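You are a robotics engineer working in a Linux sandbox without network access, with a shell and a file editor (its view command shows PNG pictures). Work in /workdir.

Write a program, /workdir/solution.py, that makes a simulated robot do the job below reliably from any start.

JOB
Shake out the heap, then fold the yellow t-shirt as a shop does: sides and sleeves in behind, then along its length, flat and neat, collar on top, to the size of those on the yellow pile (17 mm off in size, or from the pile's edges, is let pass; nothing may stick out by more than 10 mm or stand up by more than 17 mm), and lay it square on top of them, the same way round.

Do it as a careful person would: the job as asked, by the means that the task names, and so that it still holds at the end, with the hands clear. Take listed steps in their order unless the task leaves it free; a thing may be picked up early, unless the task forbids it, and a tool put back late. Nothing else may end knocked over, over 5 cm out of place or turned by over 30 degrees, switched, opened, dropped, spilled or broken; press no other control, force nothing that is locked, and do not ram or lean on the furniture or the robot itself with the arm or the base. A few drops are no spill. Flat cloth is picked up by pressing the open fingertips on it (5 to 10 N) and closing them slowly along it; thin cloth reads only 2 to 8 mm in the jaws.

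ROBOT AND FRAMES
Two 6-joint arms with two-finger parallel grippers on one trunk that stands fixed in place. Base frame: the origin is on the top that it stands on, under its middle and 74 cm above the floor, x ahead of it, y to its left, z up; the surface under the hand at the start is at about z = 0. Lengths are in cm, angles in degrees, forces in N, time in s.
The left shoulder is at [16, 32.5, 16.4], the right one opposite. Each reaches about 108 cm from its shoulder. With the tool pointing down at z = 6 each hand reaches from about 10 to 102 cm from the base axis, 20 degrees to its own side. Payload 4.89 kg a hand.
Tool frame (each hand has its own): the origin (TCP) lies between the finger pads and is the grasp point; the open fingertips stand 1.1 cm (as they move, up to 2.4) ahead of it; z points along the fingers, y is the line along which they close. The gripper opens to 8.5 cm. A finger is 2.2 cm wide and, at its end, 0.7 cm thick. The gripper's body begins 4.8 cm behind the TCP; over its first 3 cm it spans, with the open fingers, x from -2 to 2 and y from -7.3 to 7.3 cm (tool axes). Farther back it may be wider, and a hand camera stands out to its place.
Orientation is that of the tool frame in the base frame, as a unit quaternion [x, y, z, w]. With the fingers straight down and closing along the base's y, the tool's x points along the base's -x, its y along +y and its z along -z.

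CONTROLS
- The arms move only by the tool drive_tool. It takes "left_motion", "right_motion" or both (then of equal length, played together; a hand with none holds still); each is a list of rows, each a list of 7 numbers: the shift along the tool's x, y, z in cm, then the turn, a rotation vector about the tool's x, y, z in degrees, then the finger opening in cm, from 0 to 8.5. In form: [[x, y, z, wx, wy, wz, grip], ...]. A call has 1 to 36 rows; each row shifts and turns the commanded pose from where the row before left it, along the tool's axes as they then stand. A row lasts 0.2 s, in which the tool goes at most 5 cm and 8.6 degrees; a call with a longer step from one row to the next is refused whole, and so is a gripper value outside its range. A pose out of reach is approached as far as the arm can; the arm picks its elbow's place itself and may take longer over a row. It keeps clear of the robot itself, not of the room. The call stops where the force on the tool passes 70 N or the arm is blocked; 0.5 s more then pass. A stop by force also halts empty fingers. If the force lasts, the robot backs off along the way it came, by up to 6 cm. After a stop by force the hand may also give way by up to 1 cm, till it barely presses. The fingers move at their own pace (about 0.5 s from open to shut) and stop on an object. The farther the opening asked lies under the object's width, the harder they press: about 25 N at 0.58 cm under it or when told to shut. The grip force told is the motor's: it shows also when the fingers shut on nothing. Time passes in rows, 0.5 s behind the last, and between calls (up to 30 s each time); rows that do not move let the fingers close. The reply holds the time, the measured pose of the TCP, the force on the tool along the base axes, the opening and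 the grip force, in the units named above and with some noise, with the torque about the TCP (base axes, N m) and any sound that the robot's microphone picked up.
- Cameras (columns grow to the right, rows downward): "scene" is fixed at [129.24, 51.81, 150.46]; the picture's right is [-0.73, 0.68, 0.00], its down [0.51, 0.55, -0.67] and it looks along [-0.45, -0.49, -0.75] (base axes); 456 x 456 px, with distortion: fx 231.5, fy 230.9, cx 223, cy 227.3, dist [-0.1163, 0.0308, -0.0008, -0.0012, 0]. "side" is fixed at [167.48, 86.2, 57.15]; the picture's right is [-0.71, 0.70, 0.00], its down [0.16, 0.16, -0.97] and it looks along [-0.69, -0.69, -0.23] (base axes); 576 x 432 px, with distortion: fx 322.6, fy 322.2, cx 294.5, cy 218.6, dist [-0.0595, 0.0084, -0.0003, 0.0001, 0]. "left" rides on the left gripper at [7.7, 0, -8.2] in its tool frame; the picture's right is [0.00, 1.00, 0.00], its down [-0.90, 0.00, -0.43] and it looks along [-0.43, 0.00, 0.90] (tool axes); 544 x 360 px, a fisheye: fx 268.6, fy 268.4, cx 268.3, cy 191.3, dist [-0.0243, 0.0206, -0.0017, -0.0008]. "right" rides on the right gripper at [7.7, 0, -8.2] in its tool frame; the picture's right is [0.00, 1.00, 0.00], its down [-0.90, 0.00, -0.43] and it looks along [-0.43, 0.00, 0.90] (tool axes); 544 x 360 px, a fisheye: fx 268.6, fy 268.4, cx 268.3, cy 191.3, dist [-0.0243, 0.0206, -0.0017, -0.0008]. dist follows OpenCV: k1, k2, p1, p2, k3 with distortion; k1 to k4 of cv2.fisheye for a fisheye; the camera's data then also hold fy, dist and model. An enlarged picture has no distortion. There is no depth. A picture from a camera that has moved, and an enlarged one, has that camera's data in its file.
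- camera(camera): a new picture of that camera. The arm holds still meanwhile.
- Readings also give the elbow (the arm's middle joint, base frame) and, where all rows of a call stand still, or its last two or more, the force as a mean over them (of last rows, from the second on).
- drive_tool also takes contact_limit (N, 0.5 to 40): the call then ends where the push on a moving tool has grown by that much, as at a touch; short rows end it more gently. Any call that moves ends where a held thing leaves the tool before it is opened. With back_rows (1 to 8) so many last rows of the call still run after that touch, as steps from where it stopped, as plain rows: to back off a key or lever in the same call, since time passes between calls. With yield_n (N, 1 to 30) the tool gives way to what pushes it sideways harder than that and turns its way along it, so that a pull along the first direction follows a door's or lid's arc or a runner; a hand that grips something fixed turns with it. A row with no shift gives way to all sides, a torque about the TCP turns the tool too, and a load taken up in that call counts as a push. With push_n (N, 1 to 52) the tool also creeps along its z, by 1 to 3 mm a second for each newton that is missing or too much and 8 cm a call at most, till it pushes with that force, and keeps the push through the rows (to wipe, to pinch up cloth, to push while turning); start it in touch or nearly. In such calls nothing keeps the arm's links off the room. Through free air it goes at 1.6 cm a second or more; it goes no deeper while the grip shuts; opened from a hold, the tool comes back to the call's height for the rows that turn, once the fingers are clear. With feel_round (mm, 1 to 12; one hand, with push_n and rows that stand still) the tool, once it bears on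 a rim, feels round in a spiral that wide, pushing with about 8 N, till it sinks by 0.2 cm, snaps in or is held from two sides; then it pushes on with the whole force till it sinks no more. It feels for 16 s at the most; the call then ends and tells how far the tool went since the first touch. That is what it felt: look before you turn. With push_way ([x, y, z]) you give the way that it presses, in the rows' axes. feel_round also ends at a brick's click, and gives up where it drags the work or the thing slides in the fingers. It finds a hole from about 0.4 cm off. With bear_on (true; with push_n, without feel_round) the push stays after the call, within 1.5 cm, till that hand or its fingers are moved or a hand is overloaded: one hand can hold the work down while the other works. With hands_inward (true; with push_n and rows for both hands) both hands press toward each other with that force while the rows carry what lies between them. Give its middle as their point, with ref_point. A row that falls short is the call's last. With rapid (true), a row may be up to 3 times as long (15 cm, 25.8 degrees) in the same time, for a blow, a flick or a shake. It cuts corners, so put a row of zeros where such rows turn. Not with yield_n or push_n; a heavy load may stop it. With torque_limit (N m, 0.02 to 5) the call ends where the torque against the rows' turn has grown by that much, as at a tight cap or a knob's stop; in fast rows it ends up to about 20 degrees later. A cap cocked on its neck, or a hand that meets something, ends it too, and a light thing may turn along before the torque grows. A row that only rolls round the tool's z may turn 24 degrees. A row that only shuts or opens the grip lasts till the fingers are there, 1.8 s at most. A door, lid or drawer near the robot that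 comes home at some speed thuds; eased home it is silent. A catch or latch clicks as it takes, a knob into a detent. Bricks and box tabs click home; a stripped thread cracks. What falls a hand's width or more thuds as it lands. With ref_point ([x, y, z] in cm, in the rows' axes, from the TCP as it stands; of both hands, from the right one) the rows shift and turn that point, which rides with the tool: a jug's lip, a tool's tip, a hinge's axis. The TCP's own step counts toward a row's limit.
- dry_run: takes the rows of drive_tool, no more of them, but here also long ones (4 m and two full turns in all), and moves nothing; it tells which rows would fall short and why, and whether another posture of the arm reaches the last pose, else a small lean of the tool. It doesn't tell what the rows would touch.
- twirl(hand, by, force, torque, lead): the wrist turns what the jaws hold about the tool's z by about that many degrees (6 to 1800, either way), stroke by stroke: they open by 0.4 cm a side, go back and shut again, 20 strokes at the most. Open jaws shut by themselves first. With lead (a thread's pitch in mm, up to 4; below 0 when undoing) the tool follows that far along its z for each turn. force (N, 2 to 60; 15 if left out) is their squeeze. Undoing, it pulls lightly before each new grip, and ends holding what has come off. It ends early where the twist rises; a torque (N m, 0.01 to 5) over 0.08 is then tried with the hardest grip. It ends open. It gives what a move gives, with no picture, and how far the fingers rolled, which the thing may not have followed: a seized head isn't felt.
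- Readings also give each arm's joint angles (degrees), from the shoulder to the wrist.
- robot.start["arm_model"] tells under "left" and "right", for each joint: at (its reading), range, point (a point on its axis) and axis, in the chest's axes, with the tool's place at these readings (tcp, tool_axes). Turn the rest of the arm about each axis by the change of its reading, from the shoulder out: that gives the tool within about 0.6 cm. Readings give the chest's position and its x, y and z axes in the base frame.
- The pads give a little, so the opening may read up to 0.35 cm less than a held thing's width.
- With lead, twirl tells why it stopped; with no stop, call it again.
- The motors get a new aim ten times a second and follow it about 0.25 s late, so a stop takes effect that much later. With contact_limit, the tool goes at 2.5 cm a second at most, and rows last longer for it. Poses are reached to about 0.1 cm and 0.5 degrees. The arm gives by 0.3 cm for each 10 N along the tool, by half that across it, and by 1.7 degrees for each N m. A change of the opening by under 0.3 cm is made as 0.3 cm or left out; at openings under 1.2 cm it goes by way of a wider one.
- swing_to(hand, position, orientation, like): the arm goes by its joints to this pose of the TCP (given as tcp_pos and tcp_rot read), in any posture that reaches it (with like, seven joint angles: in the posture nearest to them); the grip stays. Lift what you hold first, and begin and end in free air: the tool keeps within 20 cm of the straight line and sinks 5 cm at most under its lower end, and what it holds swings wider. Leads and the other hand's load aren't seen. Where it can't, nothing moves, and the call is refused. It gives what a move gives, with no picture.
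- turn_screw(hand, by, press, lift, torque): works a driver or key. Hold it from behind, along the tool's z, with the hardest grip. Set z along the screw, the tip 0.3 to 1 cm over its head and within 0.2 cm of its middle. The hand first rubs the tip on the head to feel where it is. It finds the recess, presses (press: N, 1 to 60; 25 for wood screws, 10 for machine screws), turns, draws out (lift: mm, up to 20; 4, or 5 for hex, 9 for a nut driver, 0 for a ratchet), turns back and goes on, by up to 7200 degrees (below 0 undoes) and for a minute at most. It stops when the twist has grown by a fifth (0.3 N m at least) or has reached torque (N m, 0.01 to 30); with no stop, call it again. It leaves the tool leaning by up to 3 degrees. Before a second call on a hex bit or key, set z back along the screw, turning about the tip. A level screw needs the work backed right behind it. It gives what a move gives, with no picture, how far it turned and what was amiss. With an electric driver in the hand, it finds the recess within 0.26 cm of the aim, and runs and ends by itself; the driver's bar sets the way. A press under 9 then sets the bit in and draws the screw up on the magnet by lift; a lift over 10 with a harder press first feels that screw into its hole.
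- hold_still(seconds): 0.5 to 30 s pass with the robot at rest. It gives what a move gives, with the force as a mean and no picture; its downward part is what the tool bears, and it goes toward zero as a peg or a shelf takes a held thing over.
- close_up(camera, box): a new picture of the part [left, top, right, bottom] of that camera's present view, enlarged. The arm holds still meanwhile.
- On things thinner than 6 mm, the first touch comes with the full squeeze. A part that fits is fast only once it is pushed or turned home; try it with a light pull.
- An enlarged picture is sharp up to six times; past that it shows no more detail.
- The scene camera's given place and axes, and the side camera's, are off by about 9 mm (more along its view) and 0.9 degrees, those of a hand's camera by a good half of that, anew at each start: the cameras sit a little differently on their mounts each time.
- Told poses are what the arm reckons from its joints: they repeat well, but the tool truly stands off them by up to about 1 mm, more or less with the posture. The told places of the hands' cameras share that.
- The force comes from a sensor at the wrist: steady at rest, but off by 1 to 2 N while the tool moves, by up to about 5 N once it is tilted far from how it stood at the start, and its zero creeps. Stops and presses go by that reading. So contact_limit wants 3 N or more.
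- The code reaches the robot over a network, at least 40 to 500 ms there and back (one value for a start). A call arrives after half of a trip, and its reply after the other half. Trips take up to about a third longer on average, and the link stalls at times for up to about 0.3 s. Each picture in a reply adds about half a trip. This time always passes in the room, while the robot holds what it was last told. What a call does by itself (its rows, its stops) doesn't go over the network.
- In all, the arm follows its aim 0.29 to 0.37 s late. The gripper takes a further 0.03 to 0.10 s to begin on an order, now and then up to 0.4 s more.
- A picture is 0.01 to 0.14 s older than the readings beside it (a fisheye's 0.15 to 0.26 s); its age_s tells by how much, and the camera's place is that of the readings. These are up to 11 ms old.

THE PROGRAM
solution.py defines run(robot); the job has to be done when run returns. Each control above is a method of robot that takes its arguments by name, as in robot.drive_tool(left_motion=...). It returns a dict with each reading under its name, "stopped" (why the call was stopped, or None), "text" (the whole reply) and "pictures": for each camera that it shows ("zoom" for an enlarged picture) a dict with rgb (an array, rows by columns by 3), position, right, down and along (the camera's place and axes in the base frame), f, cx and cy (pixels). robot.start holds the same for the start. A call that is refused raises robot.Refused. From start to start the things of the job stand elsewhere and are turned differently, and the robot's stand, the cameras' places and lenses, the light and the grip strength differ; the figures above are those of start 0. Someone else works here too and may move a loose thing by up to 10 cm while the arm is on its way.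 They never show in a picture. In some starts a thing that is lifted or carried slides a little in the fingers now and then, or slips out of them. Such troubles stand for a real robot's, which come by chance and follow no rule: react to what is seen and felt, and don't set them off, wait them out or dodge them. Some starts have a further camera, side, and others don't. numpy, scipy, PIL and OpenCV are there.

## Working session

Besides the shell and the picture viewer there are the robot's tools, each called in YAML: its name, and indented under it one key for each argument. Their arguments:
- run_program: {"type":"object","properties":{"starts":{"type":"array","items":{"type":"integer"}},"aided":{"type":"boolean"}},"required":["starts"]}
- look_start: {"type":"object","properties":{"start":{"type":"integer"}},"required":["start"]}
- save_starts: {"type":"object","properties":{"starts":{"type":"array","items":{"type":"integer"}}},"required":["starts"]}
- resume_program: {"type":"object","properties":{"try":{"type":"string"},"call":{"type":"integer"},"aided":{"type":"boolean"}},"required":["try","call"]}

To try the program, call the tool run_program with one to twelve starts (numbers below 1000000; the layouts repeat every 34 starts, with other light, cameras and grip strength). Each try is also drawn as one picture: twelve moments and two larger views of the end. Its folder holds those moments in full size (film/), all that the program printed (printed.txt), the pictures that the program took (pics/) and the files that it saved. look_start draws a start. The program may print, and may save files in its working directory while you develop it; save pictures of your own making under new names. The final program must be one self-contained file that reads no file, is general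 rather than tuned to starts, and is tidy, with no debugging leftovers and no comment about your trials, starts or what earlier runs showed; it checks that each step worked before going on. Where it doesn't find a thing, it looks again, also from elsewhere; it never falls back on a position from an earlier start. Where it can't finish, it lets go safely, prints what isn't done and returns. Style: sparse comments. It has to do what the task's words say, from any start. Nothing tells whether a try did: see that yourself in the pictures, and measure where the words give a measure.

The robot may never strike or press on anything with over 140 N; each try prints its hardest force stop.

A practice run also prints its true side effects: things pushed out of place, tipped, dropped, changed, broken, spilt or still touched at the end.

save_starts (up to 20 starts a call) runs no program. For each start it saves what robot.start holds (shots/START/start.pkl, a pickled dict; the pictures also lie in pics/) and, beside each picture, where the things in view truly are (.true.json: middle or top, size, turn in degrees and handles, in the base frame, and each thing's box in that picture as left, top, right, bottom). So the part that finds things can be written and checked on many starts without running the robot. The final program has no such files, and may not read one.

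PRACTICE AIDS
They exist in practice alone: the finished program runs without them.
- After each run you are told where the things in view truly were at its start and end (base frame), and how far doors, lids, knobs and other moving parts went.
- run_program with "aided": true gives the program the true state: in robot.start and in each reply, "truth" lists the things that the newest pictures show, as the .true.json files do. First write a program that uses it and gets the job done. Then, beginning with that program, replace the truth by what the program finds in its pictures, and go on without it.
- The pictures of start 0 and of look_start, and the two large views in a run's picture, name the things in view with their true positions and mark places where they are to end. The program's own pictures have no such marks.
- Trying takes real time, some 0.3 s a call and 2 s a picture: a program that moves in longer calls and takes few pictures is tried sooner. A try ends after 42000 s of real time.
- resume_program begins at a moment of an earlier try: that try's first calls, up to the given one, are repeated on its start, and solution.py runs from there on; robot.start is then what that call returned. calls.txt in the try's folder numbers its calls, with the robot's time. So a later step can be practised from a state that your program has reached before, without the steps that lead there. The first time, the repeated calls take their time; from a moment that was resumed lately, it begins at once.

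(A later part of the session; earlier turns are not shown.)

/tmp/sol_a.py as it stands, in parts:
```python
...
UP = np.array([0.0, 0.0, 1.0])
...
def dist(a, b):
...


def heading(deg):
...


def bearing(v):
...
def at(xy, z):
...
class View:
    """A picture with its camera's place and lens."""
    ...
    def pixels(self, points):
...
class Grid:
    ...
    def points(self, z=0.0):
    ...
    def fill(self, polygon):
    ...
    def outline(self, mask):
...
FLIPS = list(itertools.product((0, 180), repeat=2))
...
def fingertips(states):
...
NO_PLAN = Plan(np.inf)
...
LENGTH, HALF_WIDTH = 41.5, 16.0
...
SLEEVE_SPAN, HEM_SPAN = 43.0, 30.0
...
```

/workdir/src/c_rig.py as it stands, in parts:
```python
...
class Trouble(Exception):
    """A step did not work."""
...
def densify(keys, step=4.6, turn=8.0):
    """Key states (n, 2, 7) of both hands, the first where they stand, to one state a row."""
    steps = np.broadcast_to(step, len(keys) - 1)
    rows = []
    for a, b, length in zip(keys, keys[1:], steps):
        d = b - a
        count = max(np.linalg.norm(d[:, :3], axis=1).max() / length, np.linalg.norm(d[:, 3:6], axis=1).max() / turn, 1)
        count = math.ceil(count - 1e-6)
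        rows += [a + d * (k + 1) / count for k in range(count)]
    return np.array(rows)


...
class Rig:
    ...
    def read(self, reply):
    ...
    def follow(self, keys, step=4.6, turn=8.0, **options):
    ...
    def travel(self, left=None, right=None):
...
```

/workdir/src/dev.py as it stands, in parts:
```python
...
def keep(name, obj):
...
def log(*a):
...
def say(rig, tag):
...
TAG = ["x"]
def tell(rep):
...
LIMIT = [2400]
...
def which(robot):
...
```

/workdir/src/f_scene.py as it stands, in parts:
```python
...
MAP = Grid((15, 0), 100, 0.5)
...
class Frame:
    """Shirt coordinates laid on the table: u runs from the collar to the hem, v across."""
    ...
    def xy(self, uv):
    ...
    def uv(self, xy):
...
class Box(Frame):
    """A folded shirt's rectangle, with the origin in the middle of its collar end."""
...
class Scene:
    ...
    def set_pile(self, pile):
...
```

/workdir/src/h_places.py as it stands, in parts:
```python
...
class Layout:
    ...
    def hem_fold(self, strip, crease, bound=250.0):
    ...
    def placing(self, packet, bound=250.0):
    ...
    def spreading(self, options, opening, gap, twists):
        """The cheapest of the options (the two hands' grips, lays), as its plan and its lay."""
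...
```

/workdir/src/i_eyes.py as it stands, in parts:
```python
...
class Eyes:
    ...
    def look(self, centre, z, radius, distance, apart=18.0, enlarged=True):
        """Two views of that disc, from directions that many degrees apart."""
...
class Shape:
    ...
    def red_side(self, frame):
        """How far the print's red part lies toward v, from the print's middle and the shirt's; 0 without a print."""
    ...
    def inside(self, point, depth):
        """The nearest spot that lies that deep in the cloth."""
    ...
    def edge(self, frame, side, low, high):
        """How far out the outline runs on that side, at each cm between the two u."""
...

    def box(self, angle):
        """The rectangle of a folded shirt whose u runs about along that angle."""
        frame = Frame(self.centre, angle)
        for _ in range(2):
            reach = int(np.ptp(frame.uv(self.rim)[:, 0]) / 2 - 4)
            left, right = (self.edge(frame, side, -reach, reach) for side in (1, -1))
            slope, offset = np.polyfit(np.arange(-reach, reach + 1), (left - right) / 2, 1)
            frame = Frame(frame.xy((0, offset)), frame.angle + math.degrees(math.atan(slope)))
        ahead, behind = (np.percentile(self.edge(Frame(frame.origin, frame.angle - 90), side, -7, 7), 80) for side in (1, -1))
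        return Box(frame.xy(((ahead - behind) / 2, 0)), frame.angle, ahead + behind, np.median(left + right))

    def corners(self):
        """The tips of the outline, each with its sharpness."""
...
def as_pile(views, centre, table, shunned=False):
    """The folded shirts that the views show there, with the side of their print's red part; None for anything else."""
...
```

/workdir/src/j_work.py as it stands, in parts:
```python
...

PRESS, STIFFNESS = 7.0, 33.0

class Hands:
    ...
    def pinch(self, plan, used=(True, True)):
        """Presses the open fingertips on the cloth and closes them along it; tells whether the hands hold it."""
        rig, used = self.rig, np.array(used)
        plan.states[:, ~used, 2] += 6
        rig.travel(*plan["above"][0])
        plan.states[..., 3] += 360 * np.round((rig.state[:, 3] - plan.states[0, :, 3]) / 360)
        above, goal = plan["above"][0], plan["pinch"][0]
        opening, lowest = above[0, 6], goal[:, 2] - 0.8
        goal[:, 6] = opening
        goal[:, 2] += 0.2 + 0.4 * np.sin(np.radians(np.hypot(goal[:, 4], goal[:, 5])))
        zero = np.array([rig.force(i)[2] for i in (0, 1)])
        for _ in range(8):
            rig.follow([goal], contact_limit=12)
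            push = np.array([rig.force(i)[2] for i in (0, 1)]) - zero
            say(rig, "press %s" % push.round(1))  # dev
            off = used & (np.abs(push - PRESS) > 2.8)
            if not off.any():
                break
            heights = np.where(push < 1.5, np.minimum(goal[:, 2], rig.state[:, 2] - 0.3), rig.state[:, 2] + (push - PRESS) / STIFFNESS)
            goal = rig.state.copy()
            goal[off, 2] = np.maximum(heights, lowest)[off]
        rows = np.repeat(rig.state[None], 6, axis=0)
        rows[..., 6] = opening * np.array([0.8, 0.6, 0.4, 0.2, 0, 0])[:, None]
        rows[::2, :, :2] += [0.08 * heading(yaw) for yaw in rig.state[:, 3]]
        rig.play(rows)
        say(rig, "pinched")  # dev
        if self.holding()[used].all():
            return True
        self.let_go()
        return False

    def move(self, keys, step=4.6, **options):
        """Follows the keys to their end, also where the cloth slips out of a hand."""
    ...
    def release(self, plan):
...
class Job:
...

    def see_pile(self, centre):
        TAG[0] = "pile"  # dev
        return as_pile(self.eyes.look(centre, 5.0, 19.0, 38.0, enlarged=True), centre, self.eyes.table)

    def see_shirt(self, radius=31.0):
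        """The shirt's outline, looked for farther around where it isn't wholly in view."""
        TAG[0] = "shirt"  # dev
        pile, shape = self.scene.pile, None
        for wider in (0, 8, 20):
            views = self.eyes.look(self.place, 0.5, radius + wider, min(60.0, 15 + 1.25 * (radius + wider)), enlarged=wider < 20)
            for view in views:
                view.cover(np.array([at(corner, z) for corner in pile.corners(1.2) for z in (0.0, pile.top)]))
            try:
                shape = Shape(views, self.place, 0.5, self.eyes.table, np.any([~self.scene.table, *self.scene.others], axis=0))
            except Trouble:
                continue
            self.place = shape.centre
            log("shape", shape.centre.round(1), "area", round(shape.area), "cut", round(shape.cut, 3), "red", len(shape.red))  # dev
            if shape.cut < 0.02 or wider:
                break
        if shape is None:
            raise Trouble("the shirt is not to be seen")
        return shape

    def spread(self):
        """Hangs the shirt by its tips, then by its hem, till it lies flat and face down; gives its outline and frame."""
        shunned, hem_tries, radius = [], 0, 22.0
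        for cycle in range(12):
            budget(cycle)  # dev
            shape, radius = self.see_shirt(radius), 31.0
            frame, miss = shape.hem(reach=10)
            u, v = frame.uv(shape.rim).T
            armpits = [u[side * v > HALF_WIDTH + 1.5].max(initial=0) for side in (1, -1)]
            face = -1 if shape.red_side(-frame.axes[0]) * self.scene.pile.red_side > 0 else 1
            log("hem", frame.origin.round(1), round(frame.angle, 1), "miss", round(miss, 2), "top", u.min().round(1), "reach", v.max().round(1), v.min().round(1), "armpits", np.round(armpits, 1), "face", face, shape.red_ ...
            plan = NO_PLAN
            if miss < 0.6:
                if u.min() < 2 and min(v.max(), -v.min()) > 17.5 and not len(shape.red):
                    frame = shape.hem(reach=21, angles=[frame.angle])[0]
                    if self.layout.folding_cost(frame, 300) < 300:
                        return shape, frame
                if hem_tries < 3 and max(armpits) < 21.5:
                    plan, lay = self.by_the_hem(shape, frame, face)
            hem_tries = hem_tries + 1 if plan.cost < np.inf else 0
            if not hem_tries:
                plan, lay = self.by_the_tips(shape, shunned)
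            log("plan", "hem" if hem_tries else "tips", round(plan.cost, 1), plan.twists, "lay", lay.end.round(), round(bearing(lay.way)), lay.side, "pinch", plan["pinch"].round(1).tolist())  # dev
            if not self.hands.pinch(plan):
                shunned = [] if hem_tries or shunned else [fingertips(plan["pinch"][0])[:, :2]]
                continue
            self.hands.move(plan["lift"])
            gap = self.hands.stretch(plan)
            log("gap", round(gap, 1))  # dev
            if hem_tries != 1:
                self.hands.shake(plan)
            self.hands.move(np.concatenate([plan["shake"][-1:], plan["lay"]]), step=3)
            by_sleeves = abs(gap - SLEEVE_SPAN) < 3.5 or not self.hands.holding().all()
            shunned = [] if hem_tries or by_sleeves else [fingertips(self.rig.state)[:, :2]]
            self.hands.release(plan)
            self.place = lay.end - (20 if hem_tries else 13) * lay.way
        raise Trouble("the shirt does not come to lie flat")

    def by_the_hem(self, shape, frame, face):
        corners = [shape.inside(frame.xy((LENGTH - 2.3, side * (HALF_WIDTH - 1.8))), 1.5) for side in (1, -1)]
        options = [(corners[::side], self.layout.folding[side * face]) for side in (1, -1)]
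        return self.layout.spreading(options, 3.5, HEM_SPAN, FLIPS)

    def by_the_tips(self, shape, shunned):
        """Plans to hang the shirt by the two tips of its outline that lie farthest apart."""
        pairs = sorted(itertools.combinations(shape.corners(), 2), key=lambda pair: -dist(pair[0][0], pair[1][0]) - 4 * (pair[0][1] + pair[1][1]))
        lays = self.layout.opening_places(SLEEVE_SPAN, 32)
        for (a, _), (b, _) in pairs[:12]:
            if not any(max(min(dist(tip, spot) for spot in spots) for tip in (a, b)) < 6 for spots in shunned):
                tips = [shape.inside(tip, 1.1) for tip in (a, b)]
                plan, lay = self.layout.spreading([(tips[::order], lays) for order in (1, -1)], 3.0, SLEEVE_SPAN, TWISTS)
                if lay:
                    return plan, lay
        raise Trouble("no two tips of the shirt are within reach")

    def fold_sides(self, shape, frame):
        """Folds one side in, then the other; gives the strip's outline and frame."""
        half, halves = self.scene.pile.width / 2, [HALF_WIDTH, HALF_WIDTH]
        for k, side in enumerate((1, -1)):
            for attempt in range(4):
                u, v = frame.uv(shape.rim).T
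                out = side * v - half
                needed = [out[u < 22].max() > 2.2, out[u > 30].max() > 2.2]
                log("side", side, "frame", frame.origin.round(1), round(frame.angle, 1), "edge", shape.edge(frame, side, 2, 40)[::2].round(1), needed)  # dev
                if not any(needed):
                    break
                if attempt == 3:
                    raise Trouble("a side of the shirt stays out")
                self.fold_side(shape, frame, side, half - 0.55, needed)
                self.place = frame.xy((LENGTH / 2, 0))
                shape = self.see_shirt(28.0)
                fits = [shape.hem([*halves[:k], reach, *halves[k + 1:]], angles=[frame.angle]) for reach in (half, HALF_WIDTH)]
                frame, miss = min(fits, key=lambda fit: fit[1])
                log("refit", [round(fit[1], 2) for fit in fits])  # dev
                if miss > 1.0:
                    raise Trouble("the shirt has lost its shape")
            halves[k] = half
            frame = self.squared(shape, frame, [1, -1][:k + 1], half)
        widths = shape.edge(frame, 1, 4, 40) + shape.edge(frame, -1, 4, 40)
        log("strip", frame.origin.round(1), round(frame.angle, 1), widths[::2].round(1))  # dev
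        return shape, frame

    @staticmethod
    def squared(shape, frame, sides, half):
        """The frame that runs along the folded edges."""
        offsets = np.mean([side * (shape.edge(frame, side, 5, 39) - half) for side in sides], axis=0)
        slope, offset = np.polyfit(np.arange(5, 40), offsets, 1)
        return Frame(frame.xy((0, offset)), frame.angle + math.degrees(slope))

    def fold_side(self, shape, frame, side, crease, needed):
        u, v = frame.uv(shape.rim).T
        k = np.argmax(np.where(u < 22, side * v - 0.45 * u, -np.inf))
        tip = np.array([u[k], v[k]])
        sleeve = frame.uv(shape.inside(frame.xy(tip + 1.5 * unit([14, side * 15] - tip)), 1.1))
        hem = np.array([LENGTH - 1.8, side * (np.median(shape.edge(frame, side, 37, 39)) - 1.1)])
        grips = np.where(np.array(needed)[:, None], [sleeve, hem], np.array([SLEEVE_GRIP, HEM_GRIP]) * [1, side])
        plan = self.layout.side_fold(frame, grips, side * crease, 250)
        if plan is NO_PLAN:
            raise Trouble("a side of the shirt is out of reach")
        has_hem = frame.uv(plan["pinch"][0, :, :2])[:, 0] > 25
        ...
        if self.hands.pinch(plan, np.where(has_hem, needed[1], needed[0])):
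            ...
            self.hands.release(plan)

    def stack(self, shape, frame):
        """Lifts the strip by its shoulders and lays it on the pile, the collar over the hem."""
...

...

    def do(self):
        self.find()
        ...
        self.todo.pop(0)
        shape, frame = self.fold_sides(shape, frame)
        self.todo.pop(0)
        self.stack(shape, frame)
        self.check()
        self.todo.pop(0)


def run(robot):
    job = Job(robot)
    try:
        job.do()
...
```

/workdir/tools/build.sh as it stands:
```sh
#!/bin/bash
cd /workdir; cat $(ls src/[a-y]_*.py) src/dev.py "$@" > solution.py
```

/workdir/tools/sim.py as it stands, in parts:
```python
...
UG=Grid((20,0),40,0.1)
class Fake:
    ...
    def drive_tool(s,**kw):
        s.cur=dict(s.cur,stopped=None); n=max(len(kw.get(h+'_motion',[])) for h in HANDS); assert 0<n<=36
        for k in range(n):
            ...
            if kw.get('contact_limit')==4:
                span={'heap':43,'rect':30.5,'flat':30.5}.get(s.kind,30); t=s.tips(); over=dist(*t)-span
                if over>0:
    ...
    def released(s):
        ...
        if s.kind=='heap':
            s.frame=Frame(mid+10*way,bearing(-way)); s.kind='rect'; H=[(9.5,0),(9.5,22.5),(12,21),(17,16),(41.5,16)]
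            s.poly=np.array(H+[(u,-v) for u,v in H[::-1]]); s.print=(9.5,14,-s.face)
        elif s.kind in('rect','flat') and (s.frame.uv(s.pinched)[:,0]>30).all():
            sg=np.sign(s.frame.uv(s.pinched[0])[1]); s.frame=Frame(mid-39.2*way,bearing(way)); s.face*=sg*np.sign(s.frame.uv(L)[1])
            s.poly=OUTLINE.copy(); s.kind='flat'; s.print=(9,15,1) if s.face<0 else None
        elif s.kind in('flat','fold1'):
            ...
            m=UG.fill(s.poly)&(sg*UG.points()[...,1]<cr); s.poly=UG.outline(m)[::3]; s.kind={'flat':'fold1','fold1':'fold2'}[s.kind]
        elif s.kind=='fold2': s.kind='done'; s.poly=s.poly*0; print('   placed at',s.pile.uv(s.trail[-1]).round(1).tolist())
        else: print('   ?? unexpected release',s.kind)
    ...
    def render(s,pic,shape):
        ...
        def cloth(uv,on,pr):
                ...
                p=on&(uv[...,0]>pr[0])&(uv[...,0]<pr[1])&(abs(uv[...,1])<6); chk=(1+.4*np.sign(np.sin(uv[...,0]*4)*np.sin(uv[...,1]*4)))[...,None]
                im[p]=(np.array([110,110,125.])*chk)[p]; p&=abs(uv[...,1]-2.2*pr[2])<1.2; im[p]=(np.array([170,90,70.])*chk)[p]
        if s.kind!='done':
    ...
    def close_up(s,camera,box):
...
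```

```bash
cd /workdir && python3 - <<'E'
p='src/j_work.py'; s=open(p).read()
s=s.replace("goal[:, 2] += 0.2 + 0.4 * np.sin(np.radians(np.hypot(goal[:, 4], goal[:, 5])))","goal[:, 2] += 0.4 * np.sin(np.radians(np.hypot(goal[:, 4], goal[:, 5]))) - 0.08")
s=s.replace("off = used & (np.abs(push - PRESS) > 2.8)","off = used & (np.abs(push - PRESS) > 3.3)")
s=s.replace("PRESS, STIFFNESS = 7.0, 33.0","PRESS, STIFFNESS = 7.3, 33.0")
s=s.replace('''        rows = np.repeat(rig.state[None], 6, axis=0)
        rows[..., 6] = opening * np.array([0.8, 0.6, 0.4, 0.2, 0, 0])[:, None]
        rows[::2, :, :2] += [0.08 * heading(yaw) for yaw in rig.state[:, 3]]
''','''        rows = np.repeat(rig.state[None], 4, axis=0)
        rows[..., 6] = opening * np.array([0.72, 0.45, 0.2, 0])[:, None]
        rows[::2, :, :4] += [(*0.11 * heading(yaw), 0, 1.0) for yaw in rig.state[:, 3]]
''')
s=s.replace('''        return as_pile(self.eyes.look(centre, 5.0, 19.0, 38.0, enlarged=True), centre, self.eyes.table)''','''        return as_pile(self.eyes.look(centre, 5.0, 19.0, 38.0, 28.0), centre, self.eyes.table, shunned)''')
s=s.replace("def see_pile(self, centre):","def see_pile(self, centre, shunned=False):")
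s=s.replace("face = -1 if shape.red_side(-frame.axes[0]) * self.scene.pile.red_side > 0 else 1","face = -1 if shape.red_side(frame) * self.scene.pile.red_side > 0 else 1")
s=s.replace('''"face", face, shape.red_side(-frame.axes[0]))''','''"face", face, shape.red_side(frame))''')
s=s.replace('''"red", len(shape.red))''','''"red", shape.reds)''')
s=s.replace("if u.min() < 2 and min(v.max(), -v.min()) > 17.5 and not len(shape.red):","if u.min() < 4.5 and min(v.max(), -v.min()) > 17.5 and shape.red is None:")
s=s.replace("max(armpits) < 21.5:","max(armpits) < 24.5:")
s=s.replace("by_sleeves = abs(gap - SLEEVE_SPAN) < 3.5 or","by_sleeves = -3.5 < gap - SLEEVE_SPAN < 7.5 or")
s=s.replace('''        corners = [shape.inside(frame.xy((LENGTH - 2.3, side * (HALF_WIDTH - 1.8))), 1.5) for side in (1, -1)]
''','''        corners = [shape.hem_corner(frame, side, HALF_WIDTH - 1.5, 1.1) for side in (1, -1)]
''')
s=s.replace("self.layout.spreading(options, 3.5, HEM_SPAN, FLIPS)","self.layout.spreading(options, 2.7, HEM_SPAN, FLIPS)")
s=s.replace("tips = [shape.inside(tip, 1.1) for tip in (a, b)]","tips = [shape.inside(tip, 1.3) for tip in (a, b)]")
s=s.replace('''        hem = np.array([LENGTH - 1.8, side * (np.median(shape.edge(frame, side, 37, 39)) - 1.1)])''','''        hem = np.array([LENGTH - 1.6, side * (np.median(shape.edge(frame, side, LENGTH - 4, LENGTH - 2)) - 1.1)])''')
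s=s.replace('''        widths = shape.edge(frame, 1, 4, 40) + shape.edge(frame, -1, 4, 40)
        log("strip", frame.origin.round(1), round(frame.angle, 1), widths[::2].round(1))  # dev
        return shape, frame
''','''        log("strip", frame.origin.round(1), round(frame.angle, 1), (shape.edge(frame, 1, 4, 42) + shape.edge(frame, -1, 4, 42))[::2].round(1))  # dev
        return shape, shape.box(frame.angle)
''')
s=s.replace("shape.edge(frame, side, 5, 39) - half","shape.edge(frame, side, 6, 41) - half").replace("np.arange(5, 40), offsets","np.arange(6, 42), offsets")
a=s.index('    def stack(self'); b=s.index('    def do(self')
s=s[:a]+'''    def see_folded(self, box):
        self.place = box.centre
        shape = self.see_shirt(box.length / 2 + 7)
        box = shape.box(box.angle)
        log("box", box.origin.round(1), np.round([box.angle, box.length, box.width], 1))  # dev
        return shape, box

    def fold_hem(self, shape, box):
        """Folds the strip's hem up to its collar."""
        for _ in range(3):
            plan = self.layout.hem_fold(box, max(self.scene.pile.length, box.length / 2))
            if plan is NO_PLAN:
                raise Trouble("the hem is out of reach")
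            log("hem fold", round(plan.cost, 1), plan["pinch"].round(1).tolist(), plan["fold"][-1].round(1).tolist())  # dev
            if self.hands.pinch(plan):
                self.hands.move(plan["fold"], step=4)
                self.hands.release(plan)
                snap(self.rig, at(box.xy((11, 0)), 2), 17, "hemfold")  # dev
                box = Box(box.xy((11.5, 0)), box.angle, 26, box.width)
            shape, box = self.see_folded(box)
            if box.length < 27:
                return shape, box
        raise Trouble("the hem does not stay folded")

    def stack(self, shape, box):
        """Lifts the folded shirt and lays it on the pile."""
        pile = self.see_pile(self.scene.pile.centre, MAP.fill(box.corners(1.5)))
        if pile:
            self.scene.set_pile(pile)
        for attempt in range(3):
            plan = self.layout.placing(box)
            if plan is NO_PLAN:
                raise Trouble("the pile is out of reach with the shirt")
            log("stack", box.origin.round(1), np.round([box.angle, box.length, box.width], 1), round(plan.cost, 1), plan["pinch"].round(1).tolist(), plan["lay"][-1].round(1).tolist())  # dev
            if self.hands.pinch(plan):
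                break
            shape, box = self.see_folded(box)
        else:
            raise Trouble("the folded shirt cannot be picked up")
        self.hands.move(plan["lift"], step=4)
        snap(self.rig, fingertips(self.rig.state).mean(0) - box.length / 2 * UP, box.length / 2 + 6, "hang")  # dev
        self.hands.move(plan["lay"], step=3)
        snap(self.rig, at(self.scene.pile.centre, 7), 17, "laid")  # dev
        self.hands.release(plan)
        self.plan = plan  # dev

    def check(self):
        pile = self.scene.pile
        TAG[0] = "final"  # dev
        views = self.eyes.look(pile.centre, pile.top + 2, 19.0, 38.0, 28.0)
        snap(self.rig, at(pile.centre, 7), 17, "end")  # dev
        keep("pilebox", vars(pile))  # dev
        pat(self)  # dev

'''+s[b:]
s=s.replace('''        shape, frame = self.fold_sides(shape, frame)
        self.todo.pop(0)
        self.stack(shape, frame)
''','''        shape, box = self.fold_sides(shape, frame)
        self.todo.pop(0)
        if STYLE[0] != "Z":
            shape, box = self.fold_hem(shape, box)
        self.stack(shape, box)
''')
s=s.replace("lay.end.round(), round(bearing(lay.way))","lay.end.round(), round(bearing(lay.way))")
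s=s.replace('''    job = Job(robot)
''','''    setup(robot)  # dev
    job = Job(robot)
''')
open(p,'w').write(s)

p='src/i_eyes.py'; s=open(p).read()
s=s.replace('''    def box(self, angle):''','''    def hem_corner(self, frame, side, across, depth):
        """The spot that far across the hem and that deep in it."""
        end = self.edge(Frame(frame.origin, frame.angle - 90), 1, -side * across, -side * across)[0]
        return self.inside(frame.xy((min(end, LENGTH + 1) - depth, side * across)), depth - 0.1)

    def box(self, angle):''')
open(p,'w').write(s)

p='src/dev.py'; s=open(p).read()
s+='''
VARIANTS = {}
def setup(robot):
    STYLE[:] = VARIANTS.get(which(robot), STYLE); log("start", which(robot), STYLE)
def snap(rig, point, half, tag):
    if "side" not in rig.robot.start["pictures"] or not hasattr(rig.robot, "dry_run"): return
    v = View(rig.robot.start["pictures"]["side"]); c = v.pixels(point); r = half * v.focal[0] / dist(v.place, point)
    try:
        rep = rig.robot.close_up(camera="side", box=np.clip([c - r, c + r], 0, v.clear.shape[::-1]).round().astype(int).ravel().tolist())
    except rig.robot.Refused as e: return log("snap refused", e)
    keep("side-" + tag, dict(pic=rep["pictures"]["zoom"], truth=rep.get("truth"))); TAG0 = TAG[0]; TAG[0] = tag; tell(rep); TAG[0] = TAG0
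def pat(job):
    rig, plan, pile = job.rig, job.plan, job.scene.pile
    down = plan["lay"][-1]; down[:, 6] = 4.0; up = down.copy(); up[:, 2] += 6; down[:, 2] -= 2.5
    rig.travel(*up); rig.follow([down], contact_limit=12); say(rig, "patted"); rig.follow([up])
    job.eyes.look(pile.centre, pile.top + 2, 19.0, 38.0, 28.0); snap(rig, at(pile.centre, 7), 17, "patted")
'''
open(p,'w').write(s)

p='tools/sim.py'; s=open(p).read()
s=s.replace("H=[(9.5,0),(9.5,22.5),(12,21),(17,16),(41.5,16)]","H=[(11,0),(11,22.5),(14,21),(19,16),(44,16)]").replace("s.print=(9.5,14,-s.face)","s.print=(13,19,-s.face)")
s=s.replace("mid-39.2*way","mid-41.7*way").replace("s.print=(9,15,1)","s.print=(11,20,1)").replace("'rect':30.5,'flat':30.5","'rect':29.5,'flat':29.5")
s=s.replace("        elif s.kind=='fold2': s.kind='done'","        elif s.kind=='fold2' and s.frame.uv(s.pinched)[0,0]>35: s.poly=UG.outline(UG.fill(s.poly)&(UG.points()[...,0]<22.5))[::3]; s.kind='fold3'\n        elif s.kind in('fold2','fold3'): s.kind='done'")
s=s.replace("stopped=None)","stopped=None,text='')").replace("abs(uv[...,1]-2.2*pr[2])<1.2","abs(uv[...,1]-1.6*pr[2])<1.2")
open(p,'w').write(s)
E
cat > exp/v13.py <<'E'
VARIANTS.update({2:("F",0),9:("H",1),11:("Z",0),14:("F",1),16:("H",0),17:("Z",1),19:("F",0),21:("H",1),25:("F",1),3:("H",0),6:("F",0),7:("Z",1)})
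LIMIT[0]=3000
E
tools/build.sh exp/v13.py; export OMP_NUM_THREADS=1 OPENBLAS_NUM_THREADS=1; (V=1 python3 tools/sim.py 2 3 > /tmp/s1.txt 2>&1 & V=1 python3 tools/sim.py 6 7 > /tmp/s2.txt 2>&1; wait); cut -c1-220 /tmp/s1.txt; grep -v "^side\|^fold\|^shape\|^ edge" /tmp/s2.txt | cut -c1-200
```

```text
== start 2
start 2 ['F', 0]
calibration 3520 3259 2195 0.0003 [-0.    0.01  0.   -0.01 -0.   -0.   -0.   -0.02  0.01  0.01  0.    0.  ]
table 267.04554627537726 [[-17.0, -71.0], [64.0, -71.0], [64.0, 48.0], [-17.0, 48.0]]
yellow [([33.0, -47.8], np.float64(501.75)), ([34.6, -11.3], np.float64(201.25))] others [([51.0, 31.0], np.float64(587.0))]
as_pile 5.020323590375483 0.0038868915289640427 1.0168825629004556 (23.199995040893555, 19.199996948242188) [([28.8, -48.9], np.float64(18.3))] 0.0
pile [ 33.38 -47.03] [180.    23.9   19.9    5.62   3.5 ]
layout {1: np.float64(8.540313302517719), -1: inf} {1: [([58.0, -5.0], 0, np.float64(10.4))], -1: [([35.0, -28.0], -90, np.float64(31.5))]}
shape [ 34.6 -11.2] area 212 cut 0.0 red []
hem [66.3 10.5] 223.8 miss 1.63 top 30.4 reach 4.1 -17.0 armpits [0. 0.] face 1 0.0
plan tips 10.8 (0, 0) lay [ 35. -24.] -90 1 pinch [[[29.8, -3.3, 2.4, -59.3, -5.1, 8.6, 0.0], [39.2, -19.1, 2.4, 120.7, 5.1, -8.6, 0.0]]]
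gap 42.1
   FAKE -> rect [ 35.  -34.5] 90.0 face 1
shape [35.  -7.8] area 1107 cut 0.0 red [([36.6, -18.5], np.float64(12.9))]
hem [ 35.  -34.6] 90.0 miss 0.13 top 11.1 reach 22.0 -22.0 armpits [17.7 17.5] face 1 -3.1269063892770217
plan hem 43.4 (0, 0) lay [58. -5.] 0 1 pinch [[[20.8, 8.3, 2.4, 0.0, -5.0, 0.0, 0.0], [49.0, 8.3, 2.5, 180.0, -20.0, 0.0, 0.0]]]
gap 28.6
   FAKE -> flat [16.3 -5.4] 0.0 face 1.0
shape [38.2 -5.4] area 1453 cut 0.0 red []
hem [16.2 -5.3] 359.9 miss 0.04 top 0.2 reach 23.5 -23.7 armpits [18.3 18.2] face 1 0.0
side 1 frame [16.2 -5.4] 359.9 edge [ 9.2 12.6 16.6 20.4 23.6 23.  22.  21.  20.  15.6 15.6 15.6 15.6 15.6
 15.6 15.6 15.6 15.6 15.6 15.6] [np.True_, np.True_]
fold [[10.5, 22.2], [42.4, 14.5]] 2.1 [[[58.7, 9.1, 2.5, -180.1, 15.0, -0.0, 0.0], [26.8, 16.8, 2.4, -0.1, 0.0, 0.0, 0.0]]] [[58.5, -1.1, 3.6, -180.1, 10.0, -30.0, 0.0], [26.6, -8.3, 3.7, -0.1, -5.0, -20.0, 0.0]]
   FAKE -> fold1 [16.3 -5.4] 0.0 face 1.0
shape [38.4 -9.3] area 1133 cut 0.0 red []
refit [np.float32(0.19), np.float32(0.91)]
side 1 frame [16.3 -5.7] 360.0 edge [9.3 9.5 9.5 9.5 9.5 9.5 9.5 9.5 9.5 9.5 9.5 9.5 9.5 9.5 9.5 9.5 9.5 9.5
 9.5 9.5] [np.False_, np.False_]
side -1 frame [16.3 -6.1] 360.0 edge [ 8.5 11.9 15.9 19.9 22.9 22.5 21.5 20.5 19.5 14.9 14.9 14.9 14.9 14.9
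 14.9 14.9 14.9 14.9 14.9 14.9] [np.True_, np.True_]
fold [[10.7, -21.5], [42.4, -13.8]] 1.8 [[[58.7, -19.9, 2.4, -180.0, 10.0, 0.0, 0.0], [27.0, -27.6, 2.4, 0.0, 10.0, 0.0, 0.0]]] [[58.7, -11.2, 3.6, -180.0, 10.0, 30.0, 0.0], [26.2, -3.6, 3.5, 0.0, -10.0, 30.0, 0.0]]
   FAKE -> fold2 [16.3 -5.4] 0.0 face 1.0
shape [38.5 -5.8] area 839 cut 0.0 red []
refit [np.float32(0.16), np.float32(0.95)]
side -1 frame [16.2 -5.9] 360.2 edge [9.1 9.5 9.5 9.5 9.5 9.5 9.5 9.5 9.5 9.5 9.6 9.6 9.6 9.6 9.6 9.6 9.6 9.6
 9.6 9.6] [np.False_, np.False_]
strip [16.2 -5.8] 360.0 [19.2 19.2 19.2 19.2 19.2 19.2 19.2 19.2 19.2 19.2 19.2 19.2 19.2 19.2
 19.2 19.2 19.2 19.  19.2 19.2]
hem fold 1.9 [[[59.0, 2.2, 2.4, -90.0, -0.0, 10.0, 0.0], [59.0, -13.6, 2.4, 90.0, 0.0, -10.0, 0.0]]] [[21.6, 2.1, 4.3, -90.0, -30.0, 10.0, 0.0], [21.8, -13.0, 4.3, 90.0, -25.0, 5.0, 0.0]]
   FAKE -> fold3 [16.3 -5.4] 0.0 face 1.0
shape [28.1 -5.7] area 423 cut 0.0 red []
box [16.4 -5.7] [360.   22.2  19.2]
as_pile 4.990180442109704 0.008065504021942616 1.018148870549908 (19.0, 23.19999885559082) [([28.8, -48.5], np.float64(18.9))] 0.0
pile [ 33.38 -47.13] [180.    23.9   19.7    5.59   3.01]
stack [16.4 -5.7] [360.   22.2  19.2] 14.4 [[[19.5, 2.2, 2.6, -90.0, -0.0, 10.0, 0.0], [19.5, -13.6, 2.6, 90.0, -0.0, 0.0, 0.0]]] [[42.0, -38.8, 9.4, -90.0, 30.0, 25.0, 0.0], [42.1, -55.3, 9.3, 90.0, 35.0, -10.0, 0.0]]
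   placed at [[-7.4, -7.3], [-7.4, 7.8]]
   FAKE -> done [16.3 -5.4] 0.0 face 1.0
== end 2 done clock 181 awake 38 minroom 2.9 cpu 65
Traceback (most recent call last):
  File "/workdir/tools/sim.py", line 103, in <module>
    try: G['run'](f)
         ~~~~~~~~^^^
  File "/workdir/solution.py", line 1603, in run
    job.do()
    ~~~~~~^^
  File "/workdir/solution.py", line 1588, in do
    shape, frame = self.spread()
                   ~~~~~~~~~~~^^
  File "/workdir/solution.py", line 1452, in spread
    self.hands.move(plan["lift"])
    ~~~~~~~~~~~~~~~^^^^^^^^^^^^^^
  File "/workdir/solution.py", line 1325, in move
    stopped = rig.play(rows, **options)
  File "/workdir/solution.py", line 243, in play
    self.read(self.robot.drive_tool(**{k: m[first:first + 36].tolist() for k, m in motion.items()}, **options))
              ~~~~~~~~~~~~~~~~~~~~~^^^^^^^^^^^^^^^^^^^^^^^^^^^^^^^^^^^^^^^^^^^^^^^^^^^^^^^^^^^^^^^^^^^^^^^^^^^
  File "/workdir/tools/sim.py", line 42, in drive_tool
    assert np.linalg.norm(r[:3])<=5*m and np.linalg.norm(r[3:6])<=8.6*m and 0<=r[6]<=8.5,r
           ^^^^^^^^^^^^^^^^^^^^^^^^^^^^^^^^^^^^^^^^^^^^^^^^^^^^^^^^^^^^^^^^^^^^^^^^^^^^^
AssertionError: [1.1310086054971882, -0.26858348562861717, -2.5665394772400596, -4.457119110691326, 1.1211866975664853, -7.397090613311546, 0.0]
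== start 3
start 3 ['H', 0]
calibration 2865 2489 1656 0.0003 [-0.   -0.01  0.01  0.01 -0.   -0.   -0.    0.    0.   -0.   -0.    0.  ]
table 258.0327394710413 [[5.0, -60.0], [90.0, 24.0], [34.0, 81.0], [-51.0, -4.0]]
yellow [([34.0, 44.8], np.float64(502.5)), ([12.4, 18.0], np.float64(193.0))] others [([-27.0, -0.0], np.float64(709.5))]
as_pile 4.9940284583717585 0.0040863860049284995 0.9965546458691228 (19.27785301208496, 23.17161750793457) [([38.0, 41.0], np.float64(21.4))] 0.0
pile [34.24 44.05] [303.07  23.84  19.9    5.59   3.12]
layout {1: inf, -1: np.float64(4.2895676770231495)} {1: [([28.0, 20.0], 90, np.float64(21.4))], -1: [([17.0, 10.0], 180, np.float64(20.6)), ([22.0, 20.0], 105, np.float64(25.7))]}
shape [11.8 18.1] area 212 cut 0.0 red []
hem [50.8 16.6] 187.4 miss 1.57 top 30.7 reach 3.5 -16.7 armpits [0. 0.] face 1 0.0
plan tips 14.2 (240, 270) lay [51. -8.] -45 1 pinch [[[14.3, 26.7, 2.5, 136.1, 18.0, -17.3, 0.0], [10.0, 9.1, 2.5, 346.1, 24.3, -6.0, 0.0]]]
== end 3 heap clock 33 awake 0 minroom 3.9 cpu 56
== start 6
start 6 ['F', 0]
calibration 2890 2527 1659 0.0002 [-0.   -0.01  0.01  0.01 -0.   -0.   -0.   -0.    0.    0.   -0.    0.  ]
table 258.02660346151475 [[5.0, -60.0], [90.0, 24.0], [34.0, 81.0], [-51.0, -4.0]]
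yellow [([34.3, 43.9], np.float64(498.75)), ([12.4, 18.0], np.float64(193.0))] others [([-27.0, -0.0], np.float64(709.5))]
as_pile 4.994234971236438 0.0033227140083909035 0.9949092923528712 (19.27644157409668, 23.186609268188477) [([38.3, 39.9], np.float64(21.4))] 0.0
pile [34.64 43.14] [301.05  23.83  19.91   5.59   3.08]
layout {1: np.float64(38.185336773703014), -1: np.float64(22.05497085944492)} {1: [([30.0, 23.0], 90, np.float64(22.9)), ([25.0, 18.0], 90, np.float64(24.7)), ([49.0, -12.0], -45, np.float64(32.4))], 
hem [-16.   -6.6] 389.7 miss 1.42 top 28.5 reach 15.8 -0.2 armpits [0. 0.] face 1 0.0
plan tips 16.7 (180, 90) lay [32. 22.] 90 1 pinch [[[9.4, 9.4, 2.4, 255.4, 0.0, -0.0, 0.0], [14.7, 26.8, 2.4, 345.4, 33.9, -8.9, 0.0]]]
gap 42.1
   FAKE -> rect [32.2 32. ] -90.0 face 1
hem [32.2 32.1] 270.0 miss 0.17 top 11.1 reach 22.1 -22.1 armpits [17.5 17.7] face 1 -3.166010715117997
plan hem 26.8 (0, 0) lay [30. 23.] 90 1 pinch [[[46.5, -10.8, 2.4, -180.0, 10.0, 0.0, 0.0], [18.1, -10.8, 2.4, 0.0, -10.0, 0.0, 0.0]]]
gap 28.6
   FAKE -> flat [ 30.  -18.7] 90.0 face 1.0
hem [ 30.1 -18.7] 90.1 miss 0.02 top 0.1 reach 23.7 -23.5 armpits [18.4 18.1] face 1 0.0
 15.6 15.6 15.6 15.6 15.6 15.6] [np.True_, np.True_]
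   FAKE -> fold1 [ 30.  -18.7] 90.0 face 1.0
refit [np.float32(0.22), np.float32(0.94)]
 9.5 9.6] [np.False_, np.False_]
 14.8 14.8 14.8 14.8 14.8 14.8] [np.True_, np.True_]
   FAKE -> fold2 [ 30.  -18.7] 90.0 face 1.0
refit [np.float32(0.18), np.float32(0.96)]
 9.6 9.6] [np.False_, np.False_]
strip [ 30.4 -18.7] 90.0 [19.2 19.2 19.2 19.2 19.2 19.2 19.2 19.2 19.2 19.2 19.2 19.2 19.2 19.2
 19.2 19.2 19.2 19.2 19.2 19.2]
hem fold 7.8 [[[22.5, 24.2, 2.4, 0.0, 10.0, 0.0, 0.0], [38.9, 24.2, 2.4, 360.0, 30.0, -0.0, 0.0]]] [[21.8, -13.0, 4.4, 0.0, -5.0, -20.0, 0.0], [38.2, -13.0, 4.5, 360.0, 15.0, -20.0, 0.0]]
   FAKE -> fold3 [ 30.  -18.7] 90.0 face 1.0
box [ 30.4 -18.6] [90.  22.2 19.2]
as_pile 4.994378036353737 0.0027086701011285186 0.9976208841593054 (19.173542022705078, 23.289508819580078) [([38.4, 40.0], np.float64(20.4))] 0.0
pile [34.51 43.21] [301.05  23.97  19.8    5.59   3.3 ]
stack [ 30.4 -18.6] [90.  22.2 19.2] 24.0 [[[39.1, -15.5, 2.5, 0.0, 35.0, 0.0, 0.0], [22.5, -15.5, 2.6, 180.0, -5.0, 0.0, 0.0]]] [[37.4, 54.6, 9.7, 31.0, 15.4, 32.6, 0.0], [25.3, 45.1, 9.4, 211.0, 25.
   placed at [[-7.5, 7.1], [-7.5, -7.6]]
   FAKE -> done [ 30.  -18.7] 90.0 face 1.0
== end 6 done clock 195 awake 40 minroom 2.8 cpu 89
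== start 7
start 7 ['Z', 1]
calibration 3074 2697 1623 0.0003 [ 0.   -0.01  0.01  0.01  0.   -0.   -0.    0.    0.   -0.   -0.    0.  ]
table 258.0188460153108 [[5.0, -60.0], [90.0, 24.0], [34.0, 81.0], [-51.0, -4.0]]
yellow [([41.6, 37.5], np.float64(489.0)), ([12.4, 18.0], np.float64(193.0))] others [([-27.0, -0.0], np.float64(709.5))]
as_pile 5.001215956697706 0.003629967162851244 0.995894579636177 (19.257009506225586, 23.107786178588867) [([45.3, 33.9], np.float64(21.5))] 0.0
pile [41.54 36.96] [302.96  23.77  19.89   5.6    3.14]
layout {1: np.float64(65.25621872961054), -1: np.float64(13.423245955904841)} {1: [([25.0, 18.0], 90, np.float64(23.4))], -1: [([15.0, 8.0], 165, np.float64(15.6)), ([25.0, 18.0], 90, np.float64(23.3)
hem [-24.5  31.9] -30.5 miss 1.59 top 30.4 reach 17.1 -3.9 armpits [0. 0.] face 1 0.0
plan tips 19.5 (180, 90) lay [32. 20.] 90 1 pinch [[[9.4, 9.4, 2.4, 255.4, 0.0, -0.0, 0.0], [14.7, 26.8, 2.4, 345.4, 33.9, -8.9, 0.0]]]
gap 42.1
   FAKE -> rect [32.2 29.5] -90.0 face -1
hem [32.2 29.6] 270.1 miss 0.19 top 11.1 reach 21.9 -22.1 armpits [17.5 17.7] face -1 3.285323644145429
plan hem 19.1 (0, 0) lay [15.  8.] 165 -1 pinch [[[46.5, -13.3, 2.4, -180.0, 10.0, 0.0, 0.0], [18.1, -13.3, 2.4, 0.0, -5.0, 0.0, 0.0]]]
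gap 28.6
   FAKE -> flat [55.5 -3.1] 165.0 face 1.0
hem [55.6 -2.9] 165.3 miss 0.04 top 0.1 reach 23.7 -23.5 armpits [18.4 18.2] face 1 0.0
 15.7 15.6 15.6 15.6 15.6 15.6] [np.True_, np.True_]
   FAKE -> fold1 [55.5 -3.1] 165.0 face 1.0
refit [np.float32(0.19), np.float32(0.92)]
 9.6 9.6] [np.False_, np.False_]
 15.  15.  15.  15.  15.  15. ] [np.True_, np.True_]
   FAKE -> fold2 [55.5 -3.1] 165.0 face 1.0
refit [np.float32(0.19), np.float32(1.57)]
 9.5 9.5] [np.False_, np.False_]
strip [55.6 -2.8] 165.0 [19.2 19.2 19.2 19.2 19.2 19.2 19.2 19.2 19.2 19.2 19.1 19.2 19.2 19.2
 19.1 19.2 19.2 19.2 19.2 19.2]
as_pile 4.988982361275703 0.003966029733419418 0.9967247761772967 (19.273433685302734, 23.34579849243164) [([45.4, 34.1], np.float64(19.8))] 0.0
pile [41.62 36.85] [303.02  24.02  19.9    5.59   3.3 ]
stack [55.5 -2.8] [165.   44.   19.2] 15.6 [[[54.6, 5.7, 2.6, 75.0, 2.6, 9.7, 0.0], [50.5, -9.7, 2.6, 75.0, -3.9, -14.5, 0.0]]] [[43.9, 48.3, 9.8, 33.0, 14.0, 15.1, 0.0], [31.5, 39.7, 9.7, 33.0, 6.9, 
   placed at [[-8.1, 7.3], [-8.1, -7.2]]
   FAKE -> done [55.5 -3.1] 165.0 face 1.0
== end 7 done clock 178 awake 39 minroom 2.8 cpu 66
```

```bash
cd /workdir && python3 - <<'E'
p='src/c_rig.py'; s=open(p).read()
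s=s.replace('''        count = max(np.linalg.norm(d[:, :3], axis=1).max() / length, np.linalg.norm(d[:, 3:6], axis=1).max() / turn, 1)
''','''        spin, tilt = np.abs(d[:, 3]), np.hypot(d[:, 4], d[:, 5])
        lean = np.radians(np.maximum(np.hypot(a[:, 4], a[:, 5]), np.hypot(b[:, 4], b[:, 5])))
        count = max(np.linalg.norm(d[:, :3], axis=1).max() / length, np.sqrt(spin ** 2 + tilt ** 2 + spin * tilt * lean).max() / turn, 1)
''')
open(p,'w').write(s)
E
tools/build.sh exp/v13.py; export OMP_NUM_THREADS=1 OPENBLAS_NUM_THREADS=1; (V=1 python3 tools/sim.py 3 9 11 14 16 > /tmp/s1.txt 2>&1 & V=1 python3 tools/sim.py 17 19 21 25 > /tmp/s2.txt 2>&1; wait); cat /tmp/s1.txt /tmp/s2.txt | grep "^==\|Error\|TROUBLE\|^plan\|^stack\|Look\|SHORT" | cut -c1-120
```

```text
== start 3
plan tips 14.2 (240, 270) lay [51. -8.] -45 1 pinch [[[14.3, 26.7, 2.5, 136.1, 18.0, -17.3, 0.0], [10.0, 9.1, 2.5, 346.1
plan hem 49.0 (0, 0) lay [28. 20.] 90 1 pinch [[[37.4, 25.1, 2.4, -135.0, 0.0, -0.0, 0.0], [17.4, 5.1, 2.4, 45.0, 7.1, 7
stack [ 28.  -21.2] [90.  22.2 19.2] 6.9 [[[36.0, -0.3, 2.6, -180.0, 15.0, 0.0, 0.0], [20.1, -0.3, 2.6, 180.0, -10.0, 0.
== end 3 done clock 198 awake 40 minroom 3.2 cpu 78
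== start 9
plan tips 3.8 (0, 0) lay [46. 19.] 60 1 pinch [[[39.9, -3.2, 2.4, -59.3, -5.1, 8.6, 0.0], [49.3, -19.0, 2.4, 120.7, 5.1,
plan hem 7.8 (0, 0) lay [60. -5.] -15 1 pinch [[[17.4, -2.3, 2.5, -30.0, 13.0, -7.5, 0.0], [41.9, -16.4, 2.4, 150.0, 8.7
stack [19.6  5.5] [345.   22.4  19.1] 20.0 [[[41.9, 7.6, 2.6, -105.0, 2.6, 9.7, 0.0], [37.9, -7.5, 2.6, 75.0, -2.6, -9.7
== end 9 done clock 173 awake 36 minroom 2.7 cpu 61
== start 11
plan tips 10.8 (0, 0) lay [ 35. -24.] -90 1 pinch [[[29.8, -3.3, 2.4, -59.3, -5.1, 8.6, 0.0], [39.2, -19.1, 2.4, 120.7, 
plan hem 38.1 (180, 0) lay [ 55. -10.] -15 1 pinch [[[49.0, 8.3, 2.5, 0.0, -20.0, 0.0, 0.0], [20.8, 8.3, 2.4, 0.0, -10.0
stack [14.6  0.6] [345.   43.9  19.2] 5.1 [[[19.6, 7.5, 2.6, 75.0, 3.9, 14.5, 0.0], [15.5, -7.8, 2.6, 75.0, -2.6, -9.7, 
== end 11 done clock 173 awake 38 minroom 2.9 cpu 55
== start 14
plan tips 10.1 (0, 0) lay [ 35. -24.] -90 1 pinch [[[29.8, -3.0, 2.4, -59.3, -5.1, 8.6, 0.0], [39.2, -18.8, 2.4, 120.7, 
plan hem 46.6 (0, 0) lay [58. -5.] 0 1 pinch [[[21.0, 8.3, 2.4, 0.0, -5.0, 0.0, 0.0], [49.2, 8.3, 2.5, 180.0, -20.0, 0.0
stack [16.4 -5.8] [360.1  22.2  19. ] 9.1 [[[19.4, 2.0, 2.6, -89.9, -0.0, 10.0, 0.0], [19.5, -13.6, 2.6, 90.1, -0.0, 0.0
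== end 14 done clock 182 awake 38 minroom 2.9 cpu 73
== start 16
plan tips 10.8 (0, 0) lay [ 35. -24.] -90 1 pinch [[[29.8, -3.3, 2.4, -59.3, -5.1, 8.6, 0.0], [39.2, -19.1, 2.4, 120.7, 
plan hem 39.9 (0, 0) lay [ 55. -10.] -15 1 pinch [[[20.8, 8.3, 2.4, 0.0, -5.0, 0.0, 0.0], [49.0, 8.3, 2.5, 180.0, -20.0,
stack [14.4 -0.3] [345.   22.3  19.1] 19.0 [[[36.7, 1.9, 2.6, -105.0, 2.6, 9.7, 0.0], [32.7, -13.3, 2.6, 75.0, -2.6, -9.
== end 16 done clock 187 awake 40 minroom 2.9 cpu 63
== start 17
plan tips 4.0 (0, 180) lay [46. 19.] 60 1 pinch [[[39.9, -3.0, 2.4, -58.9, -5.2, 8.6, 0.0], [49.3, -18.6, 2.4, 301.1, 5.
plan hem 6.1 (0, 0) lay [ 58. -10.] -30 1 pinch [[[17.4, -2.3, 2.5, -30.0, 13.0, -7.5, 0.0], [41.9, -16.4, 2.4, 150.0, 8
stack [21.7 10.7] [330.   43.9  19.1] 2.3 [[[28.3, 15.9, 2.6, -120.0, 5.0, 8.7, 0.0], [20.5, 2.3, 2.6, 60.0, -5.0, -8.7,
== end 17 done clock 160 awake 37 minroom 3.3 cpu 60
== start 19
plan tips 2.7 (0, 0) lay [48. 17.] 60 1 pinch [[[39.9, -3.0, 2.4, -59.3, -5.1, 8.6, 0.0], [49.3, -18.8, 2.4, 120.7, 5.1,
plan hem 4.5 (0, 0) lay [65. -5.] -15 1 pinch [[[19.8, -4.7, 2.4, -30.0, 4.3, -2.5, 0.0], [44.4, -18.9, 2.4, 150.0, 8.7,
stack [24.6  5.5] [344.9  22.4  19. ] 11.0 [[[29.6, 12.2, 2.6, -105.1, 2.6, 9.7, 0.0], [25.5, -2.8, 2.6, 74.9, -2.6, -9.
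== end 19 done clock 173 awake 35 minroom 2.5 cpu 54
== start 21
plan tips 2.9 (0, 180) lay [48. 17.] 60 1 pinch [[[39.9, -3.0, 2.4, -59.3, -5.1, 8.6, 0.0], [49.3, -18.8, 2.4, 300.7, 5.
plan hem 6.6 (0, 0) lay [ 58. -10.] -30 1 pinch [[[19.8, -4.7, 2.4, -30.0, 4.3, -2.5, 0.0], [44.4, -18.9, 2.4, 150.0, 8.
stack [21.7 10.6] [329.9  22.4  19. ] 17.4 [[[43.8, 6.8, 2.6, -120.1, 5.0, 8.7, 0.0], [36.0, -6.7, 2.6, 59.9, -5.0, -8.7
== end 21 done clock 181 awake 37 minroom 2.5 cpu 55
== start 25
plan tips 2.6 (0, 0) lay [ 54. -11.] -15 1 pinch [[[29.8, -3.3, 2.4, -59.3, -5.1, 8.6, 0.0], [39.2, -19.1, 2.4, 120.7, 5
plan tips 3.2 (0, 30) lay [ 54. -11.] -15 1 pinch [[[26.0, 11.9, 2.4, -64.1, -4.4, 9.0, 0.0], [46.2, -29.7, 2.4, 145.9, 
plan tips 3.8 (240, 0) lay [ 54. -11.] -15 1 pinch [[[56.6, 9.4, 2.4, 94.2, -0.4, 5.0, 0.0], [18.6, -16.3, 2.4, 34.2, 4.
plan tips 3.8 (240, 0) lay [ 54. -11.] -15 1 pinch [[[56.6, 9.4, 2.4, 94.2, -0.4, 5.0, 0.0], [18.6, -16.3, 2.4, 34.2, 4.
plan tips 3.8 (240, 0) lay [ 54. -11.] -15 1 pinch [[[56.6, 9.4, 2.4, 94.2, -0.4, 5.0, 0.0], [18.6, -16.3, 2.4, 34.2, 4.
plan tips 3.8 (240, 0) lay [ 54. -11.] -15 1 pinch [[[56.6, 9.4, 2.4, 94.2, -0.4, 5.0, 0.0], [18.6, -16.3, 2.4, 34.2, 4.
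plan tips 3.8 (240, 0) lay [ 54. -11.] -15 1 pinch [[[56.6, 9.4, 2.4, 94.2, -0.4, 5.0, 0.0], [18.6, -16.3, 2.4, 34.2, 4.
plan tips 3.8 (240, 0) lay [ 54. -11.] -15 1 pinch [[[56.6, 9.4, 2.4, 94.0, -0.4, 5.0, 0.0], [18.4, -16.3, 2.4, 34.0, 4.
plan tips 3.8 (240, 0) lay [ 54. -11.] -15 1 pinch [[[56.6, 9.4, 2.4, 94.2, -0.4, 5.0, 0.0], [18.6, -16.3, 2.4, 34.2, 4.
plan tips 3.8 (240, 0) lay [ 54. -11.] -15 1 pinch [[[56.6, 9.4, 2.4, 94.0, -0.4, 5.0, 0.0], [18.4, -16.3, 2.4, 34.0, 4.
plan tips 3.8 (240, 0) lay [ 54. -11.] -15 1 pinch [[[56.6, 9.4, 2.4, 94.2, -0.4, 5.0, 0.0], [18.6, -16.3, 2.4, 34.2, 4.
plan tips 3.8 (240, 0) lay [ 54. -11.] -15 1 pinch [[[56.6, 9.4, 2.4, 94.2, -0.4, 5.0, 0.0], [18.6, -16.3, 2.4, 34.2, 4.
TROUBLE the shirt does not come to lie flat
== end 25 rect clock 358 awake 127 minroom 4.0 cpu 78
```

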